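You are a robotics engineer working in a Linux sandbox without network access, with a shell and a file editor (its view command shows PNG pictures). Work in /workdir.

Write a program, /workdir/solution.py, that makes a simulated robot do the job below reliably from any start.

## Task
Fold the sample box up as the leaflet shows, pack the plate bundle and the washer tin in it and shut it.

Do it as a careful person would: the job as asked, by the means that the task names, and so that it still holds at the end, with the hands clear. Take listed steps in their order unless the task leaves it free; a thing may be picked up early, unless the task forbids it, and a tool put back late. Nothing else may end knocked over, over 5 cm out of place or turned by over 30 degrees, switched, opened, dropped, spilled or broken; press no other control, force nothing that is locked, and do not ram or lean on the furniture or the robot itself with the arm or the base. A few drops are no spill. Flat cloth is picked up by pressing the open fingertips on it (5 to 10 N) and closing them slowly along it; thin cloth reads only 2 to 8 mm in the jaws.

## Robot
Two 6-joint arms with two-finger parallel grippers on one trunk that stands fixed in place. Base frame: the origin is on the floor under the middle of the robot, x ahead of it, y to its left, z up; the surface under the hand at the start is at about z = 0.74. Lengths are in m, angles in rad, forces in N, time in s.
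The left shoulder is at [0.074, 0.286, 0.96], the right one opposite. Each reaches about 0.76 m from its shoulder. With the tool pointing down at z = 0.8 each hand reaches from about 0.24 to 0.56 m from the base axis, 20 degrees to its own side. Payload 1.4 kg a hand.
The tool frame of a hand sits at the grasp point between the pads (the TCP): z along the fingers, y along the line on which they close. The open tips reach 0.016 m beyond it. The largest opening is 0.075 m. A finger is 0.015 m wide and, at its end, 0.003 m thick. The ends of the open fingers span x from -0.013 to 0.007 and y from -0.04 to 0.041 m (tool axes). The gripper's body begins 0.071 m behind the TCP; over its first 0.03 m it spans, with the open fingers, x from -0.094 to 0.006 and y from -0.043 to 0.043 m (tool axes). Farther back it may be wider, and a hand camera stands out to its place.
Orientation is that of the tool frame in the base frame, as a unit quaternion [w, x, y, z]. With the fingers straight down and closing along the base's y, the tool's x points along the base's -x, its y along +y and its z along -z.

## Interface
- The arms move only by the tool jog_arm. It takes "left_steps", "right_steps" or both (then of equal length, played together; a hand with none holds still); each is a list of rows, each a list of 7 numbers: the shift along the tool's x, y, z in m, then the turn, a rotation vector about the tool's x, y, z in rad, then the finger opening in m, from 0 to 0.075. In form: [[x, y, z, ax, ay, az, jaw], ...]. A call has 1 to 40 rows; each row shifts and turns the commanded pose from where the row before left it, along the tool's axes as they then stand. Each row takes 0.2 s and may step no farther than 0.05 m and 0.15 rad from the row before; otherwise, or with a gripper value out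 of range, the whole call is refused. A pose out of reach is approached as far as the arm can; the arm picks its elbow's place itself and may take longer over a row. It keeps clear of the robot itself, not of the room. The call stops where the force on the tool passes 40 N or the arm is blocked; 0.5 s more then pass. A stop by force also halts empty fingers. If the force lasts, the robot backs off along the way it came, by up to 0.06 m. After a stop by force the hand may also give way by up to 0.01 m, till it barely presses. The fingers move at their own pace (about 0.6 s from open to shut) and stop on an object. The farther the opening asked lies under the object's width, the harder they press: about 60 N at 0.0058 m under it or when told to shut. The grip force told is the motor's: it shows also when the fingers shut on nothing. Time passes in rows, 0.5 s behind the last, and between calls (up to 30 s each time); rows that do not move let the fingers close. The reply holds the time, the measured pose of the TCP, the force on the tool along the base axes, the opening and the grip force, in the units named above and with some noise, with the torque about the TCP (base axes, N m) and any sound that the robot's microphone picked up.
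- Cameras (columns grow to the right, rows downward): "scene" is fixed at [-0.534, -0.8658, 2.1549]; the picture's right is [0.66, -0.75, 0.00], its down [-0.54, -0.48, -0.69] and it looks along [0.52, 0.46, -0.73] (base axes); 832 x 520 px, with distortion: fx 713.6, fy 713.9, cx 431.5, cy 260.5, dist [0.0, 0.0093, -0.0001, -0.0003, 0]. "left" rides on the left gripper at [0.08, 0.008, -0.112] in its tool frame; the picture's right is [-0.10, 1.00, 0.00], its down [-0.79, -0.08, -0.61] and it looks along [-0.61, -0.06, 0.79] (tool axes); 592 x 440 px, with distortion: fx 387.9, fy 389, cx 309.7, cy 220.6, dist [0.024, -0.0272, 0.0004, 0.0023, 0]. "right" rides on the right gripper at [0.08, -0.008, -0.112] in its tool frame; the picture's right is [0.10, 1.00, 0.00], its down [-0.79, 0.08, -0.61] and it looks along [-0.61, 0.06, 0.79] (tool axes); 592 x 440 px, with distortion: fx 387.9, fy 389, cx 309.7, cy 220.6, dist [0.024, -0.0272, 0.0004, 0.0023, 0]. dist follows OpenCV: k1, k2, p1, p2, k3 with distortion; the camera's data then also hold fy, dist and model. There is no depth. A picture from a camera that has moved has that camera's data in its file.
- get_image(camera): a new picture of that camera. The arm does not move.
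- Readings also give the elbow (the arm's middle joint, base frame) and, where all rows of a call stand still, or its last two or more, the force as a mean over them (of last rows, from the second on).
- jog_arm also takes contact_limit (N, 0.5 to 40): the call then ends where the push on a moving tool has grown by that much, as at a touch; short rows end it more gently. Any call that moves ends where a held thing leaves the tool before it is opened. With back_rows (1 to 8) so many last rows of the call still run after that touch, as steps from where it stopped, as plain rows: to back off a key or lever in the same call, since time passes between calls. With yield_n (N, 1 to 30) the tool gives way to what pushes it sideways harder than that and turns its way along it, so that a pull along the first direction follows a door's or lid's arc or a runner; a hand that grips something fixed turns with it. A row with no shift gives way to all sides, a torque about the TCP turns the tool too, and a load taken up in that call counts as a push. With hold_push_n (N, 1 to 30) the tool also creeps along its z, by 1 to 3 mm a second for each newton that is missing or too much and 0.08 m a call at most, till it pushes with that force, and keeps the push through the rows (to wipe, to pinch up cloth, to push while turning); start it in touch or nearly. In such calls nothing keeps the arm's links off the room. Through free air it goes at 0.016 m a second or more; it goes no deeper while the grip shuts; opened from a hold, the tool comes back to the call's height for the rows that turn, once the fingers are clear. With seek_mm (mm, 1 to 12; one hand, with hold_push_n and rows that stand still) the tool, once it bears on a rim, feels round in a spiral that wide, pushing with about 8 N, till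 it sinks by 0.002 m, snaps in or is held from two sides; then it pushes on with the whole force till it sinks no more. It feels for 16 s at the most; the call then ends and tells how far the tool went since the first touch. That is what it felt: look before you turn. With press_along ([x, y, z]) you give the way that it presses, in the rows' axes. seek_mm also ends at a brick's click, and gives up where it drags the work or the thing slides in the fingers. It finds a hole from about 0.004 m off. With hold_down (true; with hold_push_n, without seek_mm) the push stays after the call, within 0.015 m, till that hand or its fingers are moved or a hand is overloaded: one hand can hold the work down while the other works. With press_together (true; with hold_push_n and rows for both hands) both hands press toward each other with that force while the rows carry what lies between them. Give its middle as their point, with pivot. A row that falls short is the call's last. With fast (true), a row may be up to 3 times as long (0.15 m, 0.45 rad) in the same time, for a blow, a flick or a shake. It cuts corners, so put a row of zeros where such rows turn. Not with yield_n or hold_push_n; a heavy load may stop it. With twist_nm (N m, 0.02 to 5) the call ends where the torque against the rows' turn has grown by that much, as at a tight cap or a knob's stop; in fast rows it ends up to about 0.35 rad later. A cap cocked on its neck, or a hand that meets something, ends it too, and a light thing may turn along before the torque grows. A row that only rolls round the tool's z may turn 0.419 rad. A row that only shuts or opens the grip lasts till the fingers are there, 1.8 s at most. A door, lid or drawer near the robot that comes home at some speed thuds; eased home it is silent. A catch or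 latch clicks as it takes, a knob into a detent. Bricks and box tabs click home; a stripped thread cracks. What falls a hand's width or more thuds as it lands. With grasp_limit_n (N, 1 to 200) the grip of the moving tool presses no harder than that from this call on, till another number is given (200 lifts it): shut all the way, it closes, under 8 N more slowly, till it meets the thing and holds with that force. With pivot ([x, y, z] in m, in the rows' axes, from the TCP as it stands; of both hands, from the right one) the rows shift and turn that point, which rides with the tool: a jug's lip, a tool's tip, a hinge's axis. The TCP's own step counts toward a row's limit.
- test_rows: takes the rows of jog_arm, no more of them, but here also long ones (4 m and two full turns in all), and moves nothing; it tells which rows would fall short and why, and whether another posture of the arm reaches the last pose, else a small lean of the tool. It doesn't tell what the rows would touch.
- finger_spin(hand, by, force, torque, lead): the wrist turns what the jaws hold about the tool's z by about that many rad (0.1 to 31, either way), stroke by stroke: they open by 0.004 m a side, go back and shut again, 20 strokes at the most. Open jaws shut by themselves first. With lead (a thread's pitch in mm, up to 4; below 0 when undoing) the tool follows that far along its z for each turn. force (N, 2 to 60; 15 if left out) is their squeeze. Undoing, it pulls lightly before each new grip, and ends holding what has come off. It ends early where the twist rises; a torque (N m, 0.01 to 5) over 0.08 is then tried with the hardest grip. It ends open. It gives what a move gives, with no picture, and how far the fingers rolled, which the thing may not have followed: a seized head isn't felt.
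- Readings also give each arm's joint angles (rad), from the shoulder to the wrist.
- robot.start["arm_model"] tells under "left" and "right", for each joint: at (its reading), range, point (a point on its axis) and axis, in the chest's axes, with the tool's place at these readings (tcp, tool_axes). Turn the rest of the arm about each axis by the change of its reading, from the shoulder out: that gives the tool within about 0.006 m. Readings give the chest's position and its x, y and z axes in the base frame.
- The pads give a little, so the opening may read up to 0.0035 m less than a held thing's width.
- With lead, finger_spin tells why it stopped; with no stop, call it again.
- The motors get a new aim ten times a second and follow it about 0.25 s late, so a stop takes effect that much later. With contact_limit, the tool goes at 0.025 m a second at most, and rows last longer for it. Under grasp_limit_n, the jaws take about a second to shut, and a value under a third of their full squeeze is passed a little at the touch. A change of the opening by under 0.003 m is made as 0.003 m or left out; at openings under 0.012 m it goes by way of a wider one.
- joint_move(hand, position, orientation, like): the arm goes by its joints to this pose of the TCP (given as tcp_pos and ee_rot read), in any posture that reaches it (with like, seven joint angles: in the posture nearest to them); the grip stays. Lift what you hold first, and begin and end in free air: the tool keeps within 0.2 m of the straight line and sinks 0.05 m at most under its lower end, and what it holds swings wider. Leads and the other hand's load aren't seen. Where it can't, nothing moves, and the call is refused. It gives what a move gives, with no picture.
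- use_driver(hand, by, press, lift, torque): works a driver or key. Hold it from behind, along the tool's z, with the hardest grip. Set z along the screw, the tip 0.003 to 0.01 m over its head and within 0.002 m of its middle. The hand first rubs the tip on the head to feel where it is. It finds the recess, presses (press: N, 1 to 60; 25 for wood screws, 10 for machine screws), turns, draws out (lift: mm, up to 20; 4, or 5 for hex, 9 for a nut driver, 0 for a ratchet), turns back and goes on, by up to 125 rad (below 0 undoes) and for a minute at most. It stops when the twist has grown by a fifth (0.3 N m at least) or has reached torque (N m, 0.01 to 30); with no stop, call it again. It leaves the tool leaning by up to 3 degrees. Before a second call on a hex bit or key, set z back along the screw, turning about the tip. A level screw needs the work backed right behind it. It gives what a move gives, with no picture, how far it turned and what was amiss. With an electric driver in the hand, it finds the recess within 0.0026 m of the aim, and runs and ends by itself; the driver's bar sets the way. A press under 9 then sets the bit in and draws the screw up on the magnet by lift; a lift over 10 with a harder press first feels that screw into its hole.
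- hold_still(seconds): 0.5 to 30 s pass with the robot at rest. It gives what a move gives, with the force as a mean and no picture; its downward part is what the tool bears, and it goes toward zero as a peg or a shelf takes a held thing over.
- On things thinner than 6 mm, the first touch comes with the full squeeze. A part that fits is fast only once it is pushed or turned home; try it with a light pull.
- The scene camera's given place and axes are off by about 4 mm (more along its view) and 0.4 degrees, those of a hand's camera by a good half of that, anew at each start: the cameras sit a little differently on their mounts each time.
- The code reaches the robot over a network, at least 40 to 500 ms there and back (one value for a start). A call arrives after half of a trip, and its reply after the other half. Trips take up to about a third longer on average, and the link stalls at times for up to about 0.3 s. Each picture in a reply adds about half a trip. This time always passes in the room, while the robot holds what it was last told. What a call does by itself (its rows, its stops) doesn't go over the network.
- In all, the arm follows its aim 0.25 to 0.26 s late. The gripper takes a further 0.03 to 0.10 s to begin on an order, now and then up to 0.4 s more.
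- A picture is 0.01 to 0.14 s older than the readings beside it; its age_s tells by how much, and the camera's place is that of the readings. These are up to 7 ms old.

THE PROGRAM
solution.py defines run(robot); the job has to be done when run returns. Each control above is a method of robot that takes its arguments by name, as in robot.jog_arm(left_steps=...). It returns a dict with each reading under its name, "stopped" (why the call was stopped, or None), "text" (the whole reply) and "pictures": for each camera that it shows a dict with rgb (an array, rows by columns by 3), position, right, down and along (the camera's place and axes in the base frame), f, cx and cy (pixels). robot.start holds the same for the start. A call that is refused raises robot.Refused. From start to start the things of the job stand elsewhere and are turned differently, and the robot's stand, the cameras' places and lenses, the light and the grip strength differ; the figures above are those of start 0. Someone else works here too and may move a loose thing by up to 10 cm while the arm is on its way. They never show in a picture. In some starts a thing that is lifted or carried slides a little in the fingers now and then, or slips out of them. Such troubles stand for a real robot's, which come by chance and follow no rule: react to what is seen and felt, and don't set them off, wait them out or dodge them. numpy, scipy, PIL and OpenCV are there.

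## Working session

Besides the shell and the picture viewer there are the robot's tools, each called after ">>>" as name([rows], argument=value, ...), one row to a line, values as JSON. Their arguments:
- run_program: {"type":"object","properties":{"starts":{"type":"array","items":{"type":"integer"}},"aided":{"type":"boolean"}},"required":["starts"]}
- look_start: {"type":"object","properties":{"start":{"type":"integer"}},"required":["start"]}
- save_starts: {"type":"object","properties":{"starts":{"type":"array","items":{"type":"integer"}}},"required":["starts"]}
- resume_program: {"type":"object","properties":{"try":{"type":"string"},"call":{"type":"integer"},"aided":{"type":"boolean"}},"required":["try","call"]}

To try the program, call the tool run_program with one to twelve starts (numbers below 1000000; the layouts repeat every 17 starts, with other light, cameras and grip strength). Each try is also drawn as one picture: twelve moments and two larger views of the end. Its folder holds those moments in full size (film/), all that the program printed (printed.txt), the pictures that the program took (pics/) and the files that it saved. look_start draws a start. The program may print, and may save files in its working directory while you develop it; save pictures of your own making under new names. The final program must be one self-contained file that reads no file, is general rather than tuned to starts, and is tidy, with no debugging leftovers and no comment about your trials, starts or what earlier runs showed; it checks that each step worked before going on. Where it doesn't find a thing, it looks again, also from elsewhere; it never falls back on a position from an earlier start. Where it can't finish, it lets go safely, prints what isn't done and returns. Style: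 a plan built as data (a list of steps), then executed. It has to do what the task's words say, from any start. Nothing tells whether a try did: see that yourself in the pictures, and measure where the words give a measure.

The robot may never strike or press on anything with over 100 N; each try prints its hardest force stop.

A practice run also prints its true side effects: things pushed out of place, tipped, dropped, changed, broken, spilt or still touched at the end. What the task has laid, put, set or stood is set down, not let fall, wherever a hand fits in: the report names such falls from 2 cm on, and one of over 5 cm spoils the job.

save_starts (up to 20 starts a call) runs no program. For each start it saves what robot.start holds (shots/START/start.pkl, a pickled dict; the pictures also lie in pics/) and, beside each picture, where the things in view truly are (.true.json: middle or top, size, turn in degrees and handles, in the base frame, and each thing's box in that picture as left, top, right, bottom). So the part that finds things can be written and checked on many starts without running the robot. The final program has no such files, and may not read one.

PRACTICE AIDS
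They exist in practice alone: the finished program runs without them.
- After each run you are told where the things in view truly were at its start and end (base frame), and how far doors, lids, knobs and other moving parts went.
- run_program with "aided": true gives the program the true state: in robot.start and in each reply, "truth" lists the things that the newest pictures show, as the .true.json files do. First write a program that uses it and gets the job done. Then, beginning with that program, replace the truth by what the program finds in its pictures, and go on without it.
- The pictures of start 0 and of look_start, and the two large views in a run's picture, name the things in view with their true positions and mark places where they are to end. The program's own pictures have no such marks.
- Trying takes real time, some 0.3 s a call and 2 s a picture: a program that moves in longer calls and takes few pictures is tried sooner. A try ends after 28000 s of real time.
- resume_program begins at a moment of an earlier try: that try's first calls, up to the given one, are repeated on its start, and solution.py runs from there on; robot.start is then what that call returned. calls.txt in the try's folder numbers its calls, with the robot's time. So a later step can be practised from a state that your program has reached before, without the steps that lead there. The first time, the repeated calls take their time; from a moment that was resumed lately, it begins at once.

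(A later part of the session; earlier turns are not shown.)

>>> resume_program(try="021_start11", call=26, aided=true)

```text
start 11: the program crashed; ended at 119 s after 28 calls; force stops 1, the hardest at 40 N; side effects: sample box right side is still touched; picture: runs/023_start11/film.png
truly, at the start (base frame, m): sample box middle [0.434, 0.087, 0.741], turned -180.0 degrees; plate bundle middle [0.375, -0.301, 0.748], turned -54.0 degrees; sample box inside top [0.434, 0.085, 0.743], turned -180.0 degrees; washer tin middle [0.567, -0.323, 0.748], turned -119.0 degrees; folded work shirt middle [0.49, 0.546, 0.769], turned -89.0 degrees; sample box inner wall middle [0.434, 0.257, 0.741], turned to -0.0 degrees (shut 90.0, open 0.0); sample box right front ear middle [0.32, 0.194, 0.741], turned to -0.0 degrees (shut 90.0, open 0.0); folded work shirt middle [0.507, 0.551, 0.749], turned -91.0 degrees; sample box wall top middle [0.434, 0.227, 0.741], turned to -0.0 degrees (shut 90.0, open 0.0); sample box front wall middle [0.434, 0.196, 0.741], turned to -0.0 degrees (shut 90.0, open 0.0); top tool cabinet drawer middle [-0.1, -0.717, 0.872], slid to 0.0 (shut 0.0, open 0.375); sample box lid flap middle [0.435, -0.226, 0.741], turned to 0.0 degrees (shut 90.0, open 0.0); sample box right side middle [0.32, 0.087, 0.741], turned to -0.0 degrees (shut 90.0, open 0.0); sample box left front ear middle [0.548, 0.195, 0.741], turned to -0.0 degrees (shut 90.0, open 0.0); second tool cabinet drawer middle [-0.1, -0.717, 0.779], slid to 0.0 (shut 0.0, open 0.375); sample box right lid wing middle [0.331, -0.13, 0.741], turned to 0.0 degrees (shut 90.0, open 0.0)
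truly, at the end (base frame, m): sample box middle [0.486, 0.085, 0.741], turned 180.0 degrees; plate bundle middle [0.375, -0.301, 0.748], turned -54.0 degrees; sample box inside top [0.486, 0.083, 0.743], turned 180.0 degrees; washer tin middle [0.567, -0.323, 0.748], turned -119.0 degrees; sample box right side middle [0.372, 0.086, 0.747], turned to 11.5 degrees (shut 90.0, open 0.0); sample box right back ear middle [0.372, -0.022, 0.748], turned to 1.1 degrees (shut 90.0, open 0.0); sample box back wall middle [0.485, -0.024, 0.741], turned to 0.0 degrees (shut 90.0, open 0.0); sample box front wall middle [0.487, 0.194, 0.742], turned to 0.4 degrees (shut 90.0, open 0.0); sample box wall top middle [0.487, 0.225, 0.742], turned to -0.0 degrees (shut 90.0, open 0.0); sample box inner wall middle [0.487, 0.256, 0.742], turned to -0.0 degrees (shut 90.0, open 0.0); sample box right lid wing middle [0.381, -0.131, 0.742], turned to 1.4 degrees (shut 90.0, open 0.0); sample box left side middle [0.6, 0.084, 0.742], turned to 0.1 degrees (shut 90.0, open 0.0); sample box lid middle [0.484, -0.128, 0.742], turned to -0.0 degrees (shut 90.0, open 0.0); sample box left back ear middle [0.599, -0.023, 0.742], turned to 0.2 degrees (shut 90.0, open 0.0); sample box left front ear middle [0.601, 0.192, 0.742], turned to 0.1 degrees (shut 90.0, open 0.0); sample box left lid wing middle [0.588, -0.132, 0.742], turned to 0.0 degrees (shut 90.0, open 0.0)
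truly, parts that move: sample box inner wall turns from 90 (shut) to 0 (open) degrees: -0 at the start, -0 to -0 on the way, -0 at the end; sample box right front ear turns from 90 (shut) to 0 (open) degrees: -0 at the start, -0 to 1.2 on the way, 0.9 at the end; sample box wall top turns from 90 (shut) to 0 (open) degrees: -0 at the start, -0.1 to -0 on the way, -0 at the end; sample box front wall turns from 90 (shut) to 0 (open) degrees: -0 at the start, -0 to 0.4 on the way, 0.4 at the end; top tool cabinet drawer slides from 0 (shut) to 375 (open) mm: 0 at the start, 0 to 0 on the way, 0 at the end; sample box lid flap turns from 90 (shut) to 0 (open) degrees: 0 at the start, 0 to 0 on the way, 0 at the end; sample box right side turns from 90 (shut) to 0 (open) degrees: -0 at the start, -0 to 41.2 on the way, 11.5 at the end; sample box left front ear turns from 90 (shut) to 0 (open) degrees: -0 at the start, -0 to 0.1 on the way, 0.1 at the end
pinch right side left 14 20 5 cost 0.02 [ 0.   0.2 -1. ] [ 0.  -1.  -0.2]
shut ang 0.0 edge z 0.0 out [145.1   1.2] in [77.5  3.6] w 67.7 G 11.4
15 ang 13.1 edge z 12.5 out [143.8  13. ] in [78.5  3. ] w 66.1 G 13.1
25 ang 23.3 edge z 21.9 out [141.5  22.5] in [80.5  3.5] w 63.9 G 9.0
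35 ang 26.8 edge z 24.9 out [136.6  28.5] in [87.6  4.3] w 54.7 G 5.8
45 ang 30.6 edge z 28.1 out [109.5  28.7] in [65.7  4. ] w 50.3 G 12.8
  #42 free {'rs': 9.2} moved [34.2 -0.6 -1.2] tilt 0
pinch right side left 14 20 5 cost 0.01 [ 0.   0.1 -1. ] [ 0.  -1.  -0.1]
shut ang 9.2 edge z 8.8 out [144.6   0.4] in [79.2  2.9] w 65.5 G 11.8
25 ang 24.0 edge z 22.5 out [143.2  13.7] in [80.6  2.5] w 63.6 G 10.6
35 ang 33.4 edge z 30.4 out [140.5  22.1] in [81.9  2.8] w 61.7 G 9.0
45 ang 38.0 edge z 34.0 out [134.6  29.2] in [85.3  4.2] w 55.3 G 7.8
Traceback (most recent call last):
  File "solution.py", line 890, in run
    trial(pl, 'left', 'right side', 14, 20, 5, (25, 35, 45))
    ~~~~~^^^^^^^^^^^^^^^^^^^^^^^^^^^^^^^^^^^^^^^^^^^^^^^^^^^
  File "solution.py", line 885, in trial
    rig.move({h: [rig.aim[h]._replace(force=-N * Z), rig.aim[h]._replace(jaw=0.075, force=-N * Z), A[2], A[0]]}, grasp_limit_n=200)
    ~~~~~~~~^^^^^^^^^^^^^^^^^^^^^^^^^^^^^^^^^^^^^^^^^^^^^^^^^^^^^^^^^^^^^^^^^^^^^^^^^^^^^^^^^^^^^^^^^^^^^^^^^^^^^^^^^^^^^^^^^^^^^^^
  File "solution.py", line 508, in move
    self.play(tracks, **options)
    ~~~~~~~~~^^^^^^^^^^^^^^^^^^^
  File "solution.py", line 485, in play
    raise Failure('an arm was stopped: ' + (self.reading['stopped'] or self.reading['text']))
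<run_path>.Failure: an arm was stopped: stopped in row 3 (left hand): the force on the tool passed its limit at 40 N (the readings are from after the stop); the commanded pose is now the measured one
```

```bash
cd /workdir; ls; ls dev; wc -l dev/*.py; ls runs | tail -30; ls start0/pics
```

```text
dev
geo.py
kin_probe.py
pics
runs
shots
show.py
solution.py
start0
v
a7.pkl
a7.py
a7b.py
base.py
blank.py
body.py
calib.py
camlib.py
card.py
e1.py
e10.py
e11.py
e12.py
e13.py
e14.py
e15.py
e16.py
e2.py
e3.py
e4.py
e5.py
e6.py
e7.py
e8.py
e9.py
fitk.py
flat.py
fold.py
kin.py
lg.py
mk.sh
mont.py
old
ov.py
plan.py
rig.py
s1.py
t1.py
t2.py
tips.py
xp.py
   22 dev/a7.py
   41 dev/a7b.py
   59 dev/base.py
   88 dev/blank.py
   52 dev/body.py
  108 dev/calib.py
   10 dev/camlib.py
   56 dev/card.py
   17 dev/e1.py
   16 dev/e10.py
   20 dev/e11.py
   32 dev/e12.py
   19 dev/e13.py
    4 dev/e14.py
   22 dev/e15.py
   27 dev/e16.py
   15 dev/e2.py
   20 dev/e3.py
   17 dev/e4.py
   31 dev/e5.py
   26 dev/e6.py
   26 dev/e7.py
    3 dev/e8.py
   23 dev/e9.py
   16 dev/fitk.py
   81 dev/flat.py
   59 dev/fold.py
  128 dev/kin.py
   10 dev/lg.py
   13 dev/mont.py
   17 dev/ov.py
  131 dev/plan.py
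  116 dev/rig.py
   25 dev/s1.py
   22 dev/t1.py
   20 dev/t2.py
   31 dev/tips.py
  103 dev/xp.py
 1526 total
002_start11
003_start11
004_start11
005_start11
006_start12
007_start12
008_start12
009_start9
010_start9
011_start9
012_start11
012_start12
013_start1
014_start1
015_start1
016_start1
017_start1
018_start1
019_start1
020_start1
021_start11
022_start11
023_start11
000_left.json
000_left.png
000_right.json
000_right.png
000_scene.json
000_scene.png
```

```bash
cd /workdir/dev; cat kin.py body.py calib.py
```

```text
from collections import namedtuple

import cv2
import numpy as np
from scipy.ndimage import map_coordinates
from scipy.spatial.transform import Rotation

X, Y, Z = np.eye(3)
TABLE = 0.74


# ---------------------------------------------------------------- poses

def unit(v):
    v = np.asarray(v, float)
    return v / (np.linalg.norm(v, axis=-1, keepdims=True) + 1e-12)


def rot(v):
    """Rotation matrices of rotation vectors."""
    v = np.asarray(v, float)
    a = np.linalg.norm(v, axis=-1)[..., None, None] + 1e-12
    K = np.zeros(v.shape[:-1] + (3, 3))
    K[..., 2, 1], K[..., 0, 2], K[..., 1, 0] = v[..., 0], v[..., 1], v[..., 2]
    K = (K - np.swapaxes(K, -1, -2)) / a
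    return np.eye(3) + np.sin(a) * K + (1 - np.cos(a)) * K @ K


def rotvec(R):
    return Rotation.from_matrix(R).as_rotvec()


def pose(R=np.eye(3), p=np.zeros(3)):
    R, p = np.asarray(R, float), np.asarray(p, float)
    T = np.zeros(np.broadcast_shapes(R.shape[:-2], p.shape[:-1]) + (4, 4))
    T[..., :3, :3], T[..., :3, 3], T[..., 3, 3] = R, p, 1
    return T


def inv(T):
    R = np.swapaxes(T[..., :3, :3], -1, -2)
    return pose(R, -(R @ T[..., :3, 3:])[..., 0])


def apply(T, P):
    """Points P (n x 3, or one) carried by the pose or poses T."""
    P = np.asarray(P, float)
    out = np.atleast_2d(P) @ np.swapaxes(T[..., :3, :3], -1, -2) + T[..., None, :3, 3]
    return out[..., 0, :] if P.ndim == 1 else out


def twist(v, centre):
    """A shift v[:3] with a turn v[3:] about a centre."""
    R = rot(v[..., 3:])
    return pose(R, centre - R @ centre + v[..., :3])


def frame(z, x_hint):
    z = unit(z)
    x = unit(x_hint - z * (x_hint * z).sum(-1, keepdims=True))
    return np.stack([x, np.cross(z, x), z], -1)


# ---------------------------------------------------------------- the arms' kinematics

SIDE = {'left': 1.0, 'right': -1.0}
OTHER = {'left': 'right', 'right': 'left'}
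LIMITS = np.array([[-2.58, 2.58], [-1.536, 2.059], [0.035, 3.054], [-1.536, 1.536], [-1.536, 1.536], [-2.059, 2.059]])
STIFFNESS = np.array([80., 80., 80., 10., 10., 10.])
FLEX = np.array([0.0008, 0.0008, 0.0008, 0.011, 0.011, 0.011])
DEAD_BAND = np.array([0.002, 0.007, 0.005, 0.005, 0.004, 0.003])
AXES = np.array([Z, Y, Y, Y, Z, X])
LINKS = np.array([[0.02, 0, 0], [0, 0, 0.264], [0.245, 0, 0.06], [0.074, 0, 0], [0, 0, 0]])
FLANGE = pose([[0, 0, 1], [0, 1, 0], [-1, 0, 0]], [0.1663, 0, -0.044])
TIP = 0.016
END = np.array([0.0025, 0, TIP])


def shoulder(hand):
    return np.array([0.06, 0.3 * SIDE[hand], 0.96])


def joints_of(hand, reading):
    q, s = reading[hand + '_joint angles'], SIDE[hand]
    return np.array([-s * q[0], q[1], q[3], q[4], s * (q[5] - np.pi / 2), -s * q[6]])


def chain(hand, q):
    """The frames of the six joints and of the tool."""
    q = np.asarray(q) - [0, 0, np.pi / 2, 0, 0, 0]
    frames = [pose(rot(q[..., :1] * Z), shoulder(hand))]
    for j in range(1, 6):
        frames.append(frames[-1] @ pose(rot(q[..., j:j + 1] * AXES[j]), LINKS[j - 1]))
    return frames + [frames[-1] @ FLANGE]


def fk(hand, q):
    return chain(hand, q)[-1]


def ik(hand, T):
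    """Joint angles for tool poses, and the margin to the nearest limit (below 0: out of reach)."""
    F = T @ inv(FLANGE)
    W = F[..., :3, 3] - shoulder(hand)
    yaw = np.arctan2(W[..., 1], W[..., 0])
    M = rot(-yaw[..., None] * Z) @ F[..., :3, :3]
    pitch = (np.arctan2(-M[..., 2, 0], M[..., 0, 0]) + 1) % (2 * np.pi) - 1
    r = np.hypot(W[..., 0], W[..., 1]) - 0.02 - 0.074 * np.cos(pitch)
    h = W[..., 2] + 0.074 * np.sin(pitch)
    a, b, d = 0.264, np.hypot(0.245, 0.06), np.hypot(r, h)
    bend = np.arccos(np.clip((d * d - a * a - b * b) / (2 * a * b), -1, 1))
    lift = np.arctan2(r, h) - np.arctan2(b * np.sin(bend), a + b * np.cos(bend))
    elbow = bend + np.arctan2(0.06, 0.245)
    q = np.stack([yaw, lift, elbow, pitch - lift - elbow + np.pi / 2, np.arcsin(np.clip(M[..., 1, 0], -1, 1)),
                  np.arctan2(-M[..., 1, 2], M[..., 1, 1])], -1)
    return q, np.minimum(np.minimum(q - LIMITS[:, 0], LIMITS[:, 1] - q).min(-1), (a + b - d) * 10)


def torques(frames, point, force):
    """The joint torques with which a point of the hand exerts a force."""
    return np.stack([(np.cross(F[..., :3, :3] @ a, point - F[..., :3, 3]) * force).sum(-1) for F, a in zip(frames, AXES)], -1)


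def weight_torques(frames):
    total = 0
    for link, mass, centre in ((1, 1.5, [0, 0, 0.13]), (2, 1.0, [0.12, 0, 0.055]), (3, 0.5, [0.06, 0, 0.05]), (6, 1.0, [-0.04, 0, -0.12])):
        total = total + torques(frames, apply(frames[link], centre), 9.81 * mass * Z) * (np.arange(6) <= link)
    return total


# ---------------------------------------------------------------- the robot's shape, as balls (x, y, z, radius)

def row_of_balls(a, b, r0, r1, n):
    return np.linspace(np.r_[a, r0], np.r_[b, r1], n)


UPPER_ARM = row_of_balls([0, 0, 0.09], [0, 0, 0.264], 0.042, 0.042, 5)
FOREARM = np.vstack([row_of_balls([0, 0, 0.01], [0.05, 0, 0.06], 0.045, 0.04, 3),
                     row_of_balls([0.09, 0, 0.06], [0.245, 0, 0.06], 0.033, 0.038, 6)])
WRIST = np.array([[0.025, 0, 0.04, 0.035], [0.074, 0, 0.055, 0.036], [0.074, 0, 0.075, 0.036]])
PALM = np.vstack([row_of_balls([-0.044, 0, -0.185], [-0.044, 0, -0.115], 0.034, 0.034, 4),
                  row_of_balls([0.005, 0, -0.124], [0.065, 0, -0.122], 0.009, 0.009, 5), [[0.088, 0, -0.122, 0.018]]]
                 + [row_of_balls([-0.082, y, -0.085], [-0.006, y, -0.085], 0.016, 0.016, 4) for y in (-0.03, 0, 0.03)])
FINGER = np.vstack([row_of_balls([0.003, 0.002, 0.013], [0.0, 0.008, -0.064], 0.003, 0.009, 9),
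                    row_of_balls([-0.004, 0.002, 0.013], [-0.036, 0.005, -0.032], 0.003, 0.006, 7),
                    row_of_balls([-0.048, 0.007, -0.046], [-0.086, 0.008, -0.062], 0.007, 0.009, 4), [[-0.025, 0.007, -0.055, 0.01]]])


def placed(T, balls):
    P = apply(T, balls[:, :3])
    return np.concatenate([P, np.broadcast_to(balls[:, 3:], P.shape[:-1] + (1,))], -1)


def hand_balls(jaw):
    finger = FINGER + [0, jaw / 2, 0, 0]
    return np.vstack([finger, finger * [1, -1, 1, 1], PALM])


def arm_balls(hand, q, jaw):
    F = chain(hand, q)
    return np.concatenate([placed(F[6], hand_balls(jaw)), placed(F[3], WRIST), placed(F[2], FOREARM), placed(F[1], UPPER_ARM)], -2)


def ball_gap(A, B):
    """The least distance between two sets of balls."""
    a, b = A[..., :3], B[..., :3]
    d = (a * a).sum(-1)[..., None] + (b * b).sum(-1)[..., None, :] - 2 * a @ np.swapaxes(b, -1, -2)
    return (np.sqrt(np.maximum(d, 0)) - A[..., 3:] - B[..., None, :, 3]).min((-1, -2))


def block_gaps(balls, T, half):
    """The distance of each ball from a block with this pose and these half sizes."""
    d = np.abs((balls[..., :3] - T[:3, 3]) @ T[:3, :3]) - half
    return np.linalg.norm(np.maximum(d, 0), axis=-1) + np.minimum(d.max(-1), 0) - balls[..., 3]


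def trunk_gap(balls):
    shelf = block_gaps(balls, pose(p=[0, 0, 0.865]), [0.16, 0.45, 0.028]).min(-1)
    mast = (np.hypot(balls[..., 0] + 0.02, balls[..., 1]) - np.where(balls[..., 2] < 0.86, 0.13, 0.06) - balls[..., 3]).min(-1)
    return np.minimum(shelf, mast)


# ---------------------------------------------------------------- what is known about arms, cameras and the box's place

def read_pose(reading, hand):
    w, x, y, z = reading[hand + '_ee_rot']
    return pose(Rotation.from_quat([x, y, z, w]).as_matrix(), reading[hand + '_tcp_pos'])


def camera_pose(picture):
    return pose(frame(picture['along'], np.asarray(picture['right'])), picture['position'])


def small(v):
    return pose(rot(v[..., 3:]), v[..., :3])


def as_vector(T):
    return np.concatenate([T[..., :3, 3], rotvec(T[..., :3, :3])], -1)


class Belief:
    """A Kalman filter over the box's place, the scene camera's error and each arm's errors:
    stand, joint zeros, flex under load, camera mount, and a rest that holds only near the last look."""

    ARM = np.r_[[0.002] * 3, [0.005] * 3, [0.035] * 6, FLEX * [0, 1, 1, 0.4, 0.4, 0], [0.002] * 3, [0.004] * 3,
                [0.0011] * 3, [0.0035] * 3]
    AT = {'left': 9, 'right': 39}

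    def __init__(self, start):
        self.x = np.zeros(69)
        self.P = np.diag(np.r_[0.1, 0.1, 0.3, 0.004, 0.004, 0.007, [0.007] * 3, self.ARM, self.ARM] ** 2)
        self.looked = {h: ik(h, read_pose(start, h))[0] for h in SIDE}
        self.mount = {h: inv(read_pose(start, h)) @ camera_pose(start['pictures'][h]) for h in SIDE}
        self.scene = camera_pose(start['pictures']['scene'])

    def nearness(self, hand, q):
        return np.exp(-np.linalg.norm((q - self.looked[hand]) * [1, 1, 1, 0.7, 0.7, 0.3], axis=-1) / 0.8)

    def box(self, x=None):
        x = self.x if x is None else x
        return pose(rot(x[..., 2:3] * Z), x[..., :1] * X + x[..., 1:2] * Y + TABLE * Z)

    def tool(self, hand, q, x=None):
        """Where the tool truly is when the joints read q."""
        p = (self.x if x is None else x)[..., self.AT[hand]:]
        T = fk(hand, q + p[..., 6:12] - (FLEX + p[..., 12:18]) * weight_torques(chain(hand, q)))
        return twist(p[..., :6], shoulder(hand)) @ T @ small(p[..., 24:30] * self.nearness(hand, q)[..., None])

    def joints(self, hand, T):
        """The readings at which the tool truly has the pose T, and their margin to the limits."""
        aim = T
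        for _ in range(3):
            q = ik(hand, aim)[0]
            aim = aim @ inv(self.tool(hand, q)) @ T
        return ik(hand, aim)

    def camera(self, name, q=None, x=None):
        x = self.x if x is None else x
        if name == 'scene':
            return self.scene @ small(x[..., 3:9])
        return self.tool(name, q, x) @ self.mount[name] @ small(x[..., self.AT[name] + 18:self.AT[name] + 24])

    def posture(self, picture, hand):
        return ik(hand, camera_pose(picture) @ inv(self.mount[hand]))[0]

    def move_on(self, hand, q):
        """Lets the local rest fade for a look from a new posture."""
        k, near = slice(self.AT[hand] + 24, self.AT[hand] + 30), min(self.nearness(hand, q), 0.97)
        self.x[k] *= near
        self.P[k] *= near
        self.P[:, k] *= near
        self.P[k, k] += np.diag((1 - near ** 2) * self.ARM[24:] ** 2)
        self.looked[hand] = q

    def loosen(self, shift, turn):
        """The box may have moved."""
        self.P[:3, :3] += np.diag([shift, shift, turn]) ** 2

    def place(self, x, y, yaw, shift=0.01, turn=0.04):
        self.x[:3], self.P[:3], self.P[:, :3] = (x, y, yaw), 0, 0
        self.loosen(shift, turn)

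    def view(self, name, q, x=None):
        """The box's pose in a camera's frame."""
        return inv(self.camera(name, q, x)) @ self.box(x)

    def slope(self, function, x):
        values = function(np.vstack([x, x + 1e-6 * np.eye(len(x))]))
        return values[0], (values[1:] - values[0]).T / 1e-6

    def view_spread(self, name, q):
        seen = inv(self.view(name, q))
        J = self.slope(lambda x: as_vector(seen @ self.view(name, q, x)), self.x)[1]
        return J @ self.P @ J.T

    def learn(self, function, information):
        """Takes in that function(state) is zero, with this inverse covariance."""
        x = self.x
        for _ in range(3):
            miss, J = self.slope(function, x)
            gain = self.P @ J.T @ information @ np.linalg.inv(np.eye(len(miss)) + J @ self.P @ J.T @ information)
            x = self.x - gain @ (miss + J @ (self.x - x))
        self.x, P = x, self.P - gain @ J @ self.P
        self.P = (P + P.T) / 2

    def learn_view(self, name, q, seen, information):
        self.learn(lambda x: as_vector(inv(seen) @ self.view(name, q, x)), information)
```

```bash
cd /workdir/dev; cat flat.py tips.py rig.py card.py
```

```text
CARD = 0.003
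WING = [(82.2, 143.5), (90, 145), (98, 150.5), (108, 159), (116, 170), (129.5, 194), (129.5, 265), (82.2, 282.5)]
HALF = [(0, -198.2), (31, -198.2), (33.5, -201.5), (62.5, -201.5), (65, -198.2), (81.3, -198.2), (84.6, -140), (87, -138.3),
        (131, -138.3), (140.3, -119.5), (140.3, -78.2), (141.8, -78.2), (141.8, 78.2), (140.3, 78.2), (140.3, 119.5), (131, 138.3),
        (83.3, 138.3), (83.3, 143.5)] + WING[1:-1] + [(83.3, 282.2), (83.3, 290.5), (77.3, 290.5), (66, 336), (0, 336)]
OUTLINE = np.array(HALF[1:-1] + [(-x, y) for x, y in HALF[-2:0:-1]]) / 1000


def project(picture, P):
    """The pixels of points given in the camera's frame."""
    z = np.maximum(P[..., 2], 1e-3)
    x, y = np.clip(P[..., 0] / z, -1.3, 1.3), np.clip(P[..., 1] / z, -1.3, 1.3)
    k1, k2, p1, p2, k3 = picture.get('dist', np.zeros(5))
    r = x * x + y * y
    g = 1 + r * (k1 + r * (k2 + r * k3))
    return np.stack([picture['f'] * (x * g + 2 * p1 * x * y + p2 * (r + 2 * x * x)) + picture['cx'],
                     picture.get('fy', picture['f']) * (y * g + p1 * (r + 2 * y * y) + 2 * p2 * x * y) + picture['cy']], -1)


def edge_points(poly, step):
    P, N = [], []
    for a, b in zip(poly, np.roll(poly, -1, 0)):
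        L = np.linalg.norm(b - a)
        if L < 0.007: continue
        d = (b - a) / L
        for t in np.linspace(0.002, L - 0.002, max(int(L / step), 2)):
            P.append([*(a + d * t), CARD]); N.append([d[1], -d[0], 0])
    return np.array(P), np.array(N)


def find_edges(img, uv, nv, reach, free):
    s = np.arange(-reach - 2, reach + 2.01, 0.5)
    pts = uv[:, None] + nv[:, None] * s[None, :, None]
    prof = map_coordinates(img, [pts[..., 1], pts[..., 0]], order=1, mode='nearest')
    ok = map_coordinates(free, [pts[..., 1], pts[..., 0]], order=0, mode='constant', cval=0) > 0
    g = (prof[:, :-4] - prof[:, 4:]) * (ok[:, :-4] & ok[:, 4:]); s = s[2:-2]
    k = np.clip(g.argmax(1), 1, len(s) - 2); i = np.arange(len(k))
    a, b, c = g[i, k - 1], g[i, k], g[i, k + 1]
    off = s[k] + 0.25 * np.clip((a - c) / np.minimum(a - 2 * b + c, -1e-6), -2, 2)
    return off, b * ok[i, k + 2] * ok[:, len(ok[0]) // 2] * (np.abs(s[k]) < reach - 0.4)


def free_mask(cam, T, jaw):
    h, w = cam['rgb'].shape[:2]
    free = np.ones((h, w), np.uint8)
    for s in (-1, 1):
        y = s * jaw / 2
        P = [[x, y + s * t, z] for x, t, z in ((0.008, -0.001, 0.017), (0.008, 0.004, 0.017), (-0.01, -0.001, 0.017), (-0.01, 0.004, 0.017), (0.008, 0.019, -0.071),
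                                               (0.008, -0.001, -0.071), (-0.09, -0.001, -0.062), (-0.09, 0.017, -0.062), (0.008, 0.016, -0.045))]
        cv2.fillConvexPoly(free, cv2.convexHull(project(cam, apply(T, P)).astype(np.int32)), 0)
    P = [[x, y, z] for x in (0.008, -0.09) for y in (-0.056, 0.056) for z in (-0.069, -0.09)]
    cv2.fillConvexPoly(free, cv2.convexHull(project(cam, apply(T, P)).astype(np.int32)), 0)
    free = cv2.erode(free, np.ones((13, 13), np.uint8))
    free[:2] = free[-2:] = 0; free[:, :2] = free[:, -2:] = 0
    return free


def fit_flat(cam, V, spread, free, reaches=(40, 30, 20, 12, 8, 5, 3, 3)):
    P, N = edge_points(OUTLINE, 0.004)
    img = cv2.GaussianBlur(cam['rgb'][:, :, 2].astype(np.float32), (0, 0), 0.8)
    tot = np.zeros(6); prior = np.linalg.inv(spread * 2)
    for reach in reaches:
        T = V @ small(tot)
        W = apply(T, P); uv = project(cam, W)
        tv = project(cam, apply(T, P + 0.001 * np.cross(N, Z))) - uv
        nv = unit(np.column_stack([tv[:, 1], -tv[:, 0]]))
        nv *= np.sign(((project(cam, apply(T, P + 0.001 * N)) - uv) * nv).sum(1))[:, None]
        off, g = find_edges(img, uv, nv, reach, free)
        use = (g > 15) & (W[:, 2] > 0.03)
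        if use.sum() < 15: return None
        J = ((project(cam, apply(T @ small(np.eye(6) * 1e-5), P[use])) - uv[use]) * nv[use]).sum(-1).T / 1e-5
        r = off[use]; d = np.zeros(6)
        for s in (reach, reach / 2, reach / 3, max(reach / 5, 0.7)):
            w = 1 / (1 + ((r - J @ d) / s) ** 2) ** 2 / max(1, reach / 4) ** 2
            H = J.T @ (w[:, None] * J)
            d = np.linalg.solve(H + prior, J.T @ (w * r) - prior @ tot)
        tot += d
    res = r - J @ d
    return dict(T=V @ small(tot), H=H, n=int((np.abs(res) < 1.5).sum()), of=len(res), rms=float(np.sqrt(np.median(res ** 2))))


FINGER_END = np.array([0.0057, 0.0021, TIP])


def finger_end(picture, near):
    """The pixel at which a finger ends, close to this one; None against a dark or broken background."""
    u, v = np.round(near).astype(int) - [20, 22]
    patch = cv2.resize(picture['rgb'][v:v + 44, u:u + 40, 0].astype(np.float32), None, fx=4, fy=4, interpolation=cv2.INTER_CUBIC)
    dark, light = np.percentile(patch[-24:], 10), np.percentile(patch[:120], 35)
    count, labels, stats, _ = cv2.connectedComponentsWithStats((patch < (dark + light) / 2).astype(np.uint8))
    if light < dark + 45 or count < 2:
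        return None
    blob = 1 + stats[1:, cv2.CC_STAT_AREA].argmax()
    top = stats[blob, cv2.CC_STAT_TOP]
    columns = np.nonzero(labels[top:top + 10] == blob)[1]
    if not 8 < top < 150 or not 12 < np.ptp(columns) < 48:
        return None
    return (np.array([columns.mean(), top]) - 1.5) / 4 + [u, v]


def learn_finger_ends(belief, hand, picture, jaw):
    """Fixes the camera's mount by where it sees the open fingers."""
    k = belief.AT[hand] + 18
    for side in (1, -1):
        end = (FINGER_END + Y * jaw / 2) * [1, side, 1]
        predicted = lambda x: project(picture, apply(inv(belief.mount[hand] @ small(x[..., k:k + 6])), end))
        near, J = belief.slope(predicted, belief.x)
        found = finger_end(picture, near)
        if found is not None and (found - near) @ np.linalg.solve(J @ belief.P @ J.T + np.eye(2), found - near) < 20:
            belief.learn(lambda x: predicted(x) - found, np.eye(2))


# ---------------------------------------------------------------- moving the arms

MOST_LEAD = 0.095
Aim = namedtuple('Aim', 'pose jaw force', defaults=(np.zeros(3),))


class Failure(Exception):
    """A step did not work."""


def tips_at(R, point, across=0.0):
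    """The tool pose that puts the finger ends (or the point that far across them) there."""
    return pose(R, point - R @ END - R[..., 1] * np.asarray(across)[..., None])


def blend(A, B, share):
    """Poses between A and B; the finger ends go straight."""
    R = A[:3, :3] @ rot(share[:, None] * rotvec(A[:3, :3].T @ B[:3, :3]))
    a, b = apply(A, END), apply(B, END)
    return tips_at(R, a + share[:, None] * (b - a))


def lead(hand, q, force):
    """How far the joints must be asked beyond their places for the finger ends to exert a force."""
    frames = chain(hand, q)
    extra = torques(frames, apply(frames[6], END), force) * (1 / STIFFNESS + FLEX)
    far = np.linalg.norm((fk(hand, q + extra) - frames[6])[..., :3, 3], axis=-1, keepdims=True)
    return extra * MOST_LEAD / np.maximum(far, MOST_LEAD)


class Rig:
    """Moves the soft arms to true poses: it asks for as much more as friction and the wanted force take up."""

    def __init__(self, robot):
        self.robot, self.reading, self.belief = robot, robot.start, Belief(robot.start)
        self.sent = {h: read_pose(robot.start, h) for h in SIDE}
        self.q = {h: self.joints(h) for h in SIDE}
        self.lag = {h: np.zeros(6) for h in SIDE}
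        self.aim = {h: Aim(self.belief.tool(h, self.q[h]), min(0.075, robot.start[h + '_grip_width'])) for h in SIDE}

    def joints(self, hand):
        return ik(hand, read_pose(self.reading, hand))[0]

    def load(self, hand):
        """The joint torques with which the arm presses."""
        return STIFFNESS * (ik(hand, self.sent[hand])[0] - self.joints(hand))

    def tool(self, hand):
        return self.belief.tool(hand, self.joints(hand) - FLEX * self.load(hand))

    def tips(self, hand):
        return apply(self.tool(hand), END)

    def anchor(self, hand):
        """Makes the commanded pose known."""
        T = read_pose(self.reading, hand)
        x, y, z, w = Rotation.from_matrix(T[:3, :3]).as_quat()
        self.reading = self.robot.joint_move(hand=hand, position=T[:3, 3].tolist(), orientation=[w, x, y, z])
        self.sent[hand], self.q[hand] = T, ik(hand, T)[0]

    def commands(self, hand, qs, forces):
        out = []
        for q, extra in zip(qs, lead(hand, qs, forces)):
            self.lag[hand] = np.clip(self.lag[hand] + 4 * (q - self.q[hand]), -DEAD_BAND, DEAD_BAND)
            self.q[hand] = q
            out.append(np.clip(q + extra + self.lag[hand], LIMITS[:, 0] + 0.01, LIMITS[:, 1] - 0.01))
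        return fk(hand, np.array(out))

    def play(self, tracks, **options):
        """Runs {hand: (joint angles, openings, forces)}, a row for each."""
        goals = {h: self.commands(h, qs, forces) for h, (qs, _, forces) in tracks.items()}
        rows = {h: [] for h in tracks}
        for i in range(len(next(iter(goals.values())))):
            steps = [as_vector(inv(self.sent[h]) @ goals[h][i]) for h in tracks]
            n = 1 + int(max(max(np.linalg.norm(s[:3]) / 0.045, np.linalg.norm(s[3:]) / 0.14) for s in steps))
            for h in tracks:
                for T in blend(self.sent[h], goals[h][i], np.arange(1, n + 1) / n):
                    rows[h].append(as_vector(inv(self.sent[h]) @ T).tolist() + [float(tracks[h][1][i])])
                    self.sent[h] = T
        for i in range(0, len(next(iter(rows.values()))), 40):
            self.reading = self.robot.jog_arm(**{h + '_steps': r[i:i + 40] for h, r in rows.items()}, **options)
            if self.reading['stopped'] or 'out of reach' in self.reading['text']:
                raise Failure('an arm was stopped: ' + (self.reading['stopped'] or self.reading['text']))

    def move(self, ways, step=0.02, turn=0.12, **options):
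        """Leads the hands through {hand: [aims]} in straight lines, in step with each other."""
        poses, jaws, forces = ({h: [] for h in ways} for _ in range(3))
        for aims in zip(*ways.values()):
            n = 1
            for h, aim in zip(ways, aims):
                now = self.aim[h]
                n = max(n, np.linalg.norm(apply(aim.pose, END) - apply(now.pose, END)) / step,
                        np.linalg.norm(as_vector(inv(now.pose) @ aim.pose)[3:]) / turn, np.linalg.norm(aim.force - now.force) / 3)
            share = np.arange(1, np.ceil(n) + 1) / np.ceil(n)
            for h, aim in zip(ways, aims):
                now, self.aim[h] = self.aim[h], aim
                poses[h] += list(blend(now.pose, aim.pose, share))
                jaws[h] += list(now.jaw + share * (aim.jaw - now.jaw))
                forces[h] += list(now.force + share[:, None] * (aim.force - now.force))
        tracks = {}
        for h in ways:
            qs, margin = self.belief.joints(h, np.array(poses[h]))
            if margin.min() < 0:
                raise Failure('the %s hand cannot reach' % h)
            tracks[h] = qs, jaws[h], np.array(forces[h])
        self.play(tracks, **options)

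    def swing(self, hand, postures, aim):
        """Leads a hand by its joints through these postures, the last of which is the aim's."""
        qs = [self.q[hand]]
        for q in postures:
            qs += list(np.linspace(qs[-1], q, 2 + int(np.abs((q - qs[-1]) * [1.4, 1.4, 1.4, 1, 1, 1]).max() / 0.12))[1:])
        self.play({hand: (np.array(qs[1:]), [aim.jaw] * len(qs), np.zeros((len(qs) - 1, 3)))})
        self.aim[hand] = aim


# ---------------------------------------------------------------- the box: panels in the flat blank's frame (mm)

CARD = 0.003
Panel = namedtuple('Panel', 'parent hinge out outline')


def flat_blank():
    """Each panel with a point of its crease, the way from there to its far edge, and its outline, which
    begins and ends on the crease."""
    def both(half):
        return half + [(-x, y) for x, y in half[::-1]]

    drawn = {'base': (None, (0, 0), (0, 1), both([(86.5, -81.6), (86.5, 81.6)])),
             'front wall': ('base', (0, -81.6), (0, -1), both([(87.5, -81.6), (87.5, -136.7)])),
             'wall top': ('front wall', (0, -136.7), (0, -1), both([(86, -136.7), (84.6, -143.3)])),
             'inner wall': ('wall top', (0, -143.3), (0, -1), both([(84.6, -143.3), (81.3, -198.2), (65, -198.2), (62.5, -201.5),
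                                                                    (33.5, -201.5), (31, -198.2)])),
             'back wall': ('base', (0, 81.6), (0, 1), both([(83.3, 81.6), (83.3, 136.6)])),
             'lid': ('back wall', (0, 136.6), (0, 1), both([(83.3, 136.6), (83.3, 289.6)])),
             'flap': ('lid', (0, 289.6), (0, 1), both([(77.3, 290.5), (66, 336)]))}
    for s, side in ((1, 'right'), (-1, 'left')):
        drawn[side + ' side'] = 'base', (86.5 * s, 0), (s, 0), [(x * s, y) for x, y in ((86.5, -78.2), (141.8, -78.2), (141.8, 78.2), (86.5, 78.2))]
        drawn[side + ' wing'] = 'lid', (82.2 * s, 213), (s, 0), [(x * s, y) for x, y in (
            (82.2, 143.5), (90, 145), (98, 150.5), (108, 159), (116, 170), (129.5, 194), (129.5, 265), (82.2, 282.5))]
        for e, end in ((-1, 'front'), (1, 'back')):
            drawn['%s %s ear' % (side, end)] = side + ' side', (114.9 * s, 78.2 * e), (0, e), [(x * s, y * e) for x, y in (
                (89.5, 78.2), (89.5, 138.3), (131, 138.3), (140.3, 119.5), (140.3, 78.2))]
    return {name: Panel(parent, np.r_[np.array(hinge) / 1000, CARD / 2], np.r_[out, 0.0], np.array(outline) / 1000)
            for name, (parent, hinge, out, outline) in drawn.items()}


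PANELS = flat_blank()
CREASES = list(PANELS)[1:]


def crease_axis(name):
    return np.cross(PANELS[name].out, Z)


def panel_poses(angles):
    """For each panel, what carries its points from the flat blank to the box folded by {crease: degrees}."""
    poses = {'base': np.eye(4)}
    for name in CREASES:
        R = rot(np.radians(angles.get(name, 0.0))[..., None] * crease_axis(name))
        poses[name] = poses[PANELS[name].parent] @ pose(R, PANELS[name].hinge - R @ PANELS[name].hinge)
    return poses


def panel_blocks(box, angles):
    blocks = []
    for name, T in panel_poses(angles).items():
        low, high = PANELS[name].outline.min(0), PANELS[name].outline.max(0)
        blocks.append((box @ T @ pose(p=np.r_[(low + high) / 2, CARD / 2]), np.r_[(high - low) / 2, CARD / 2]))
    return blocks
```

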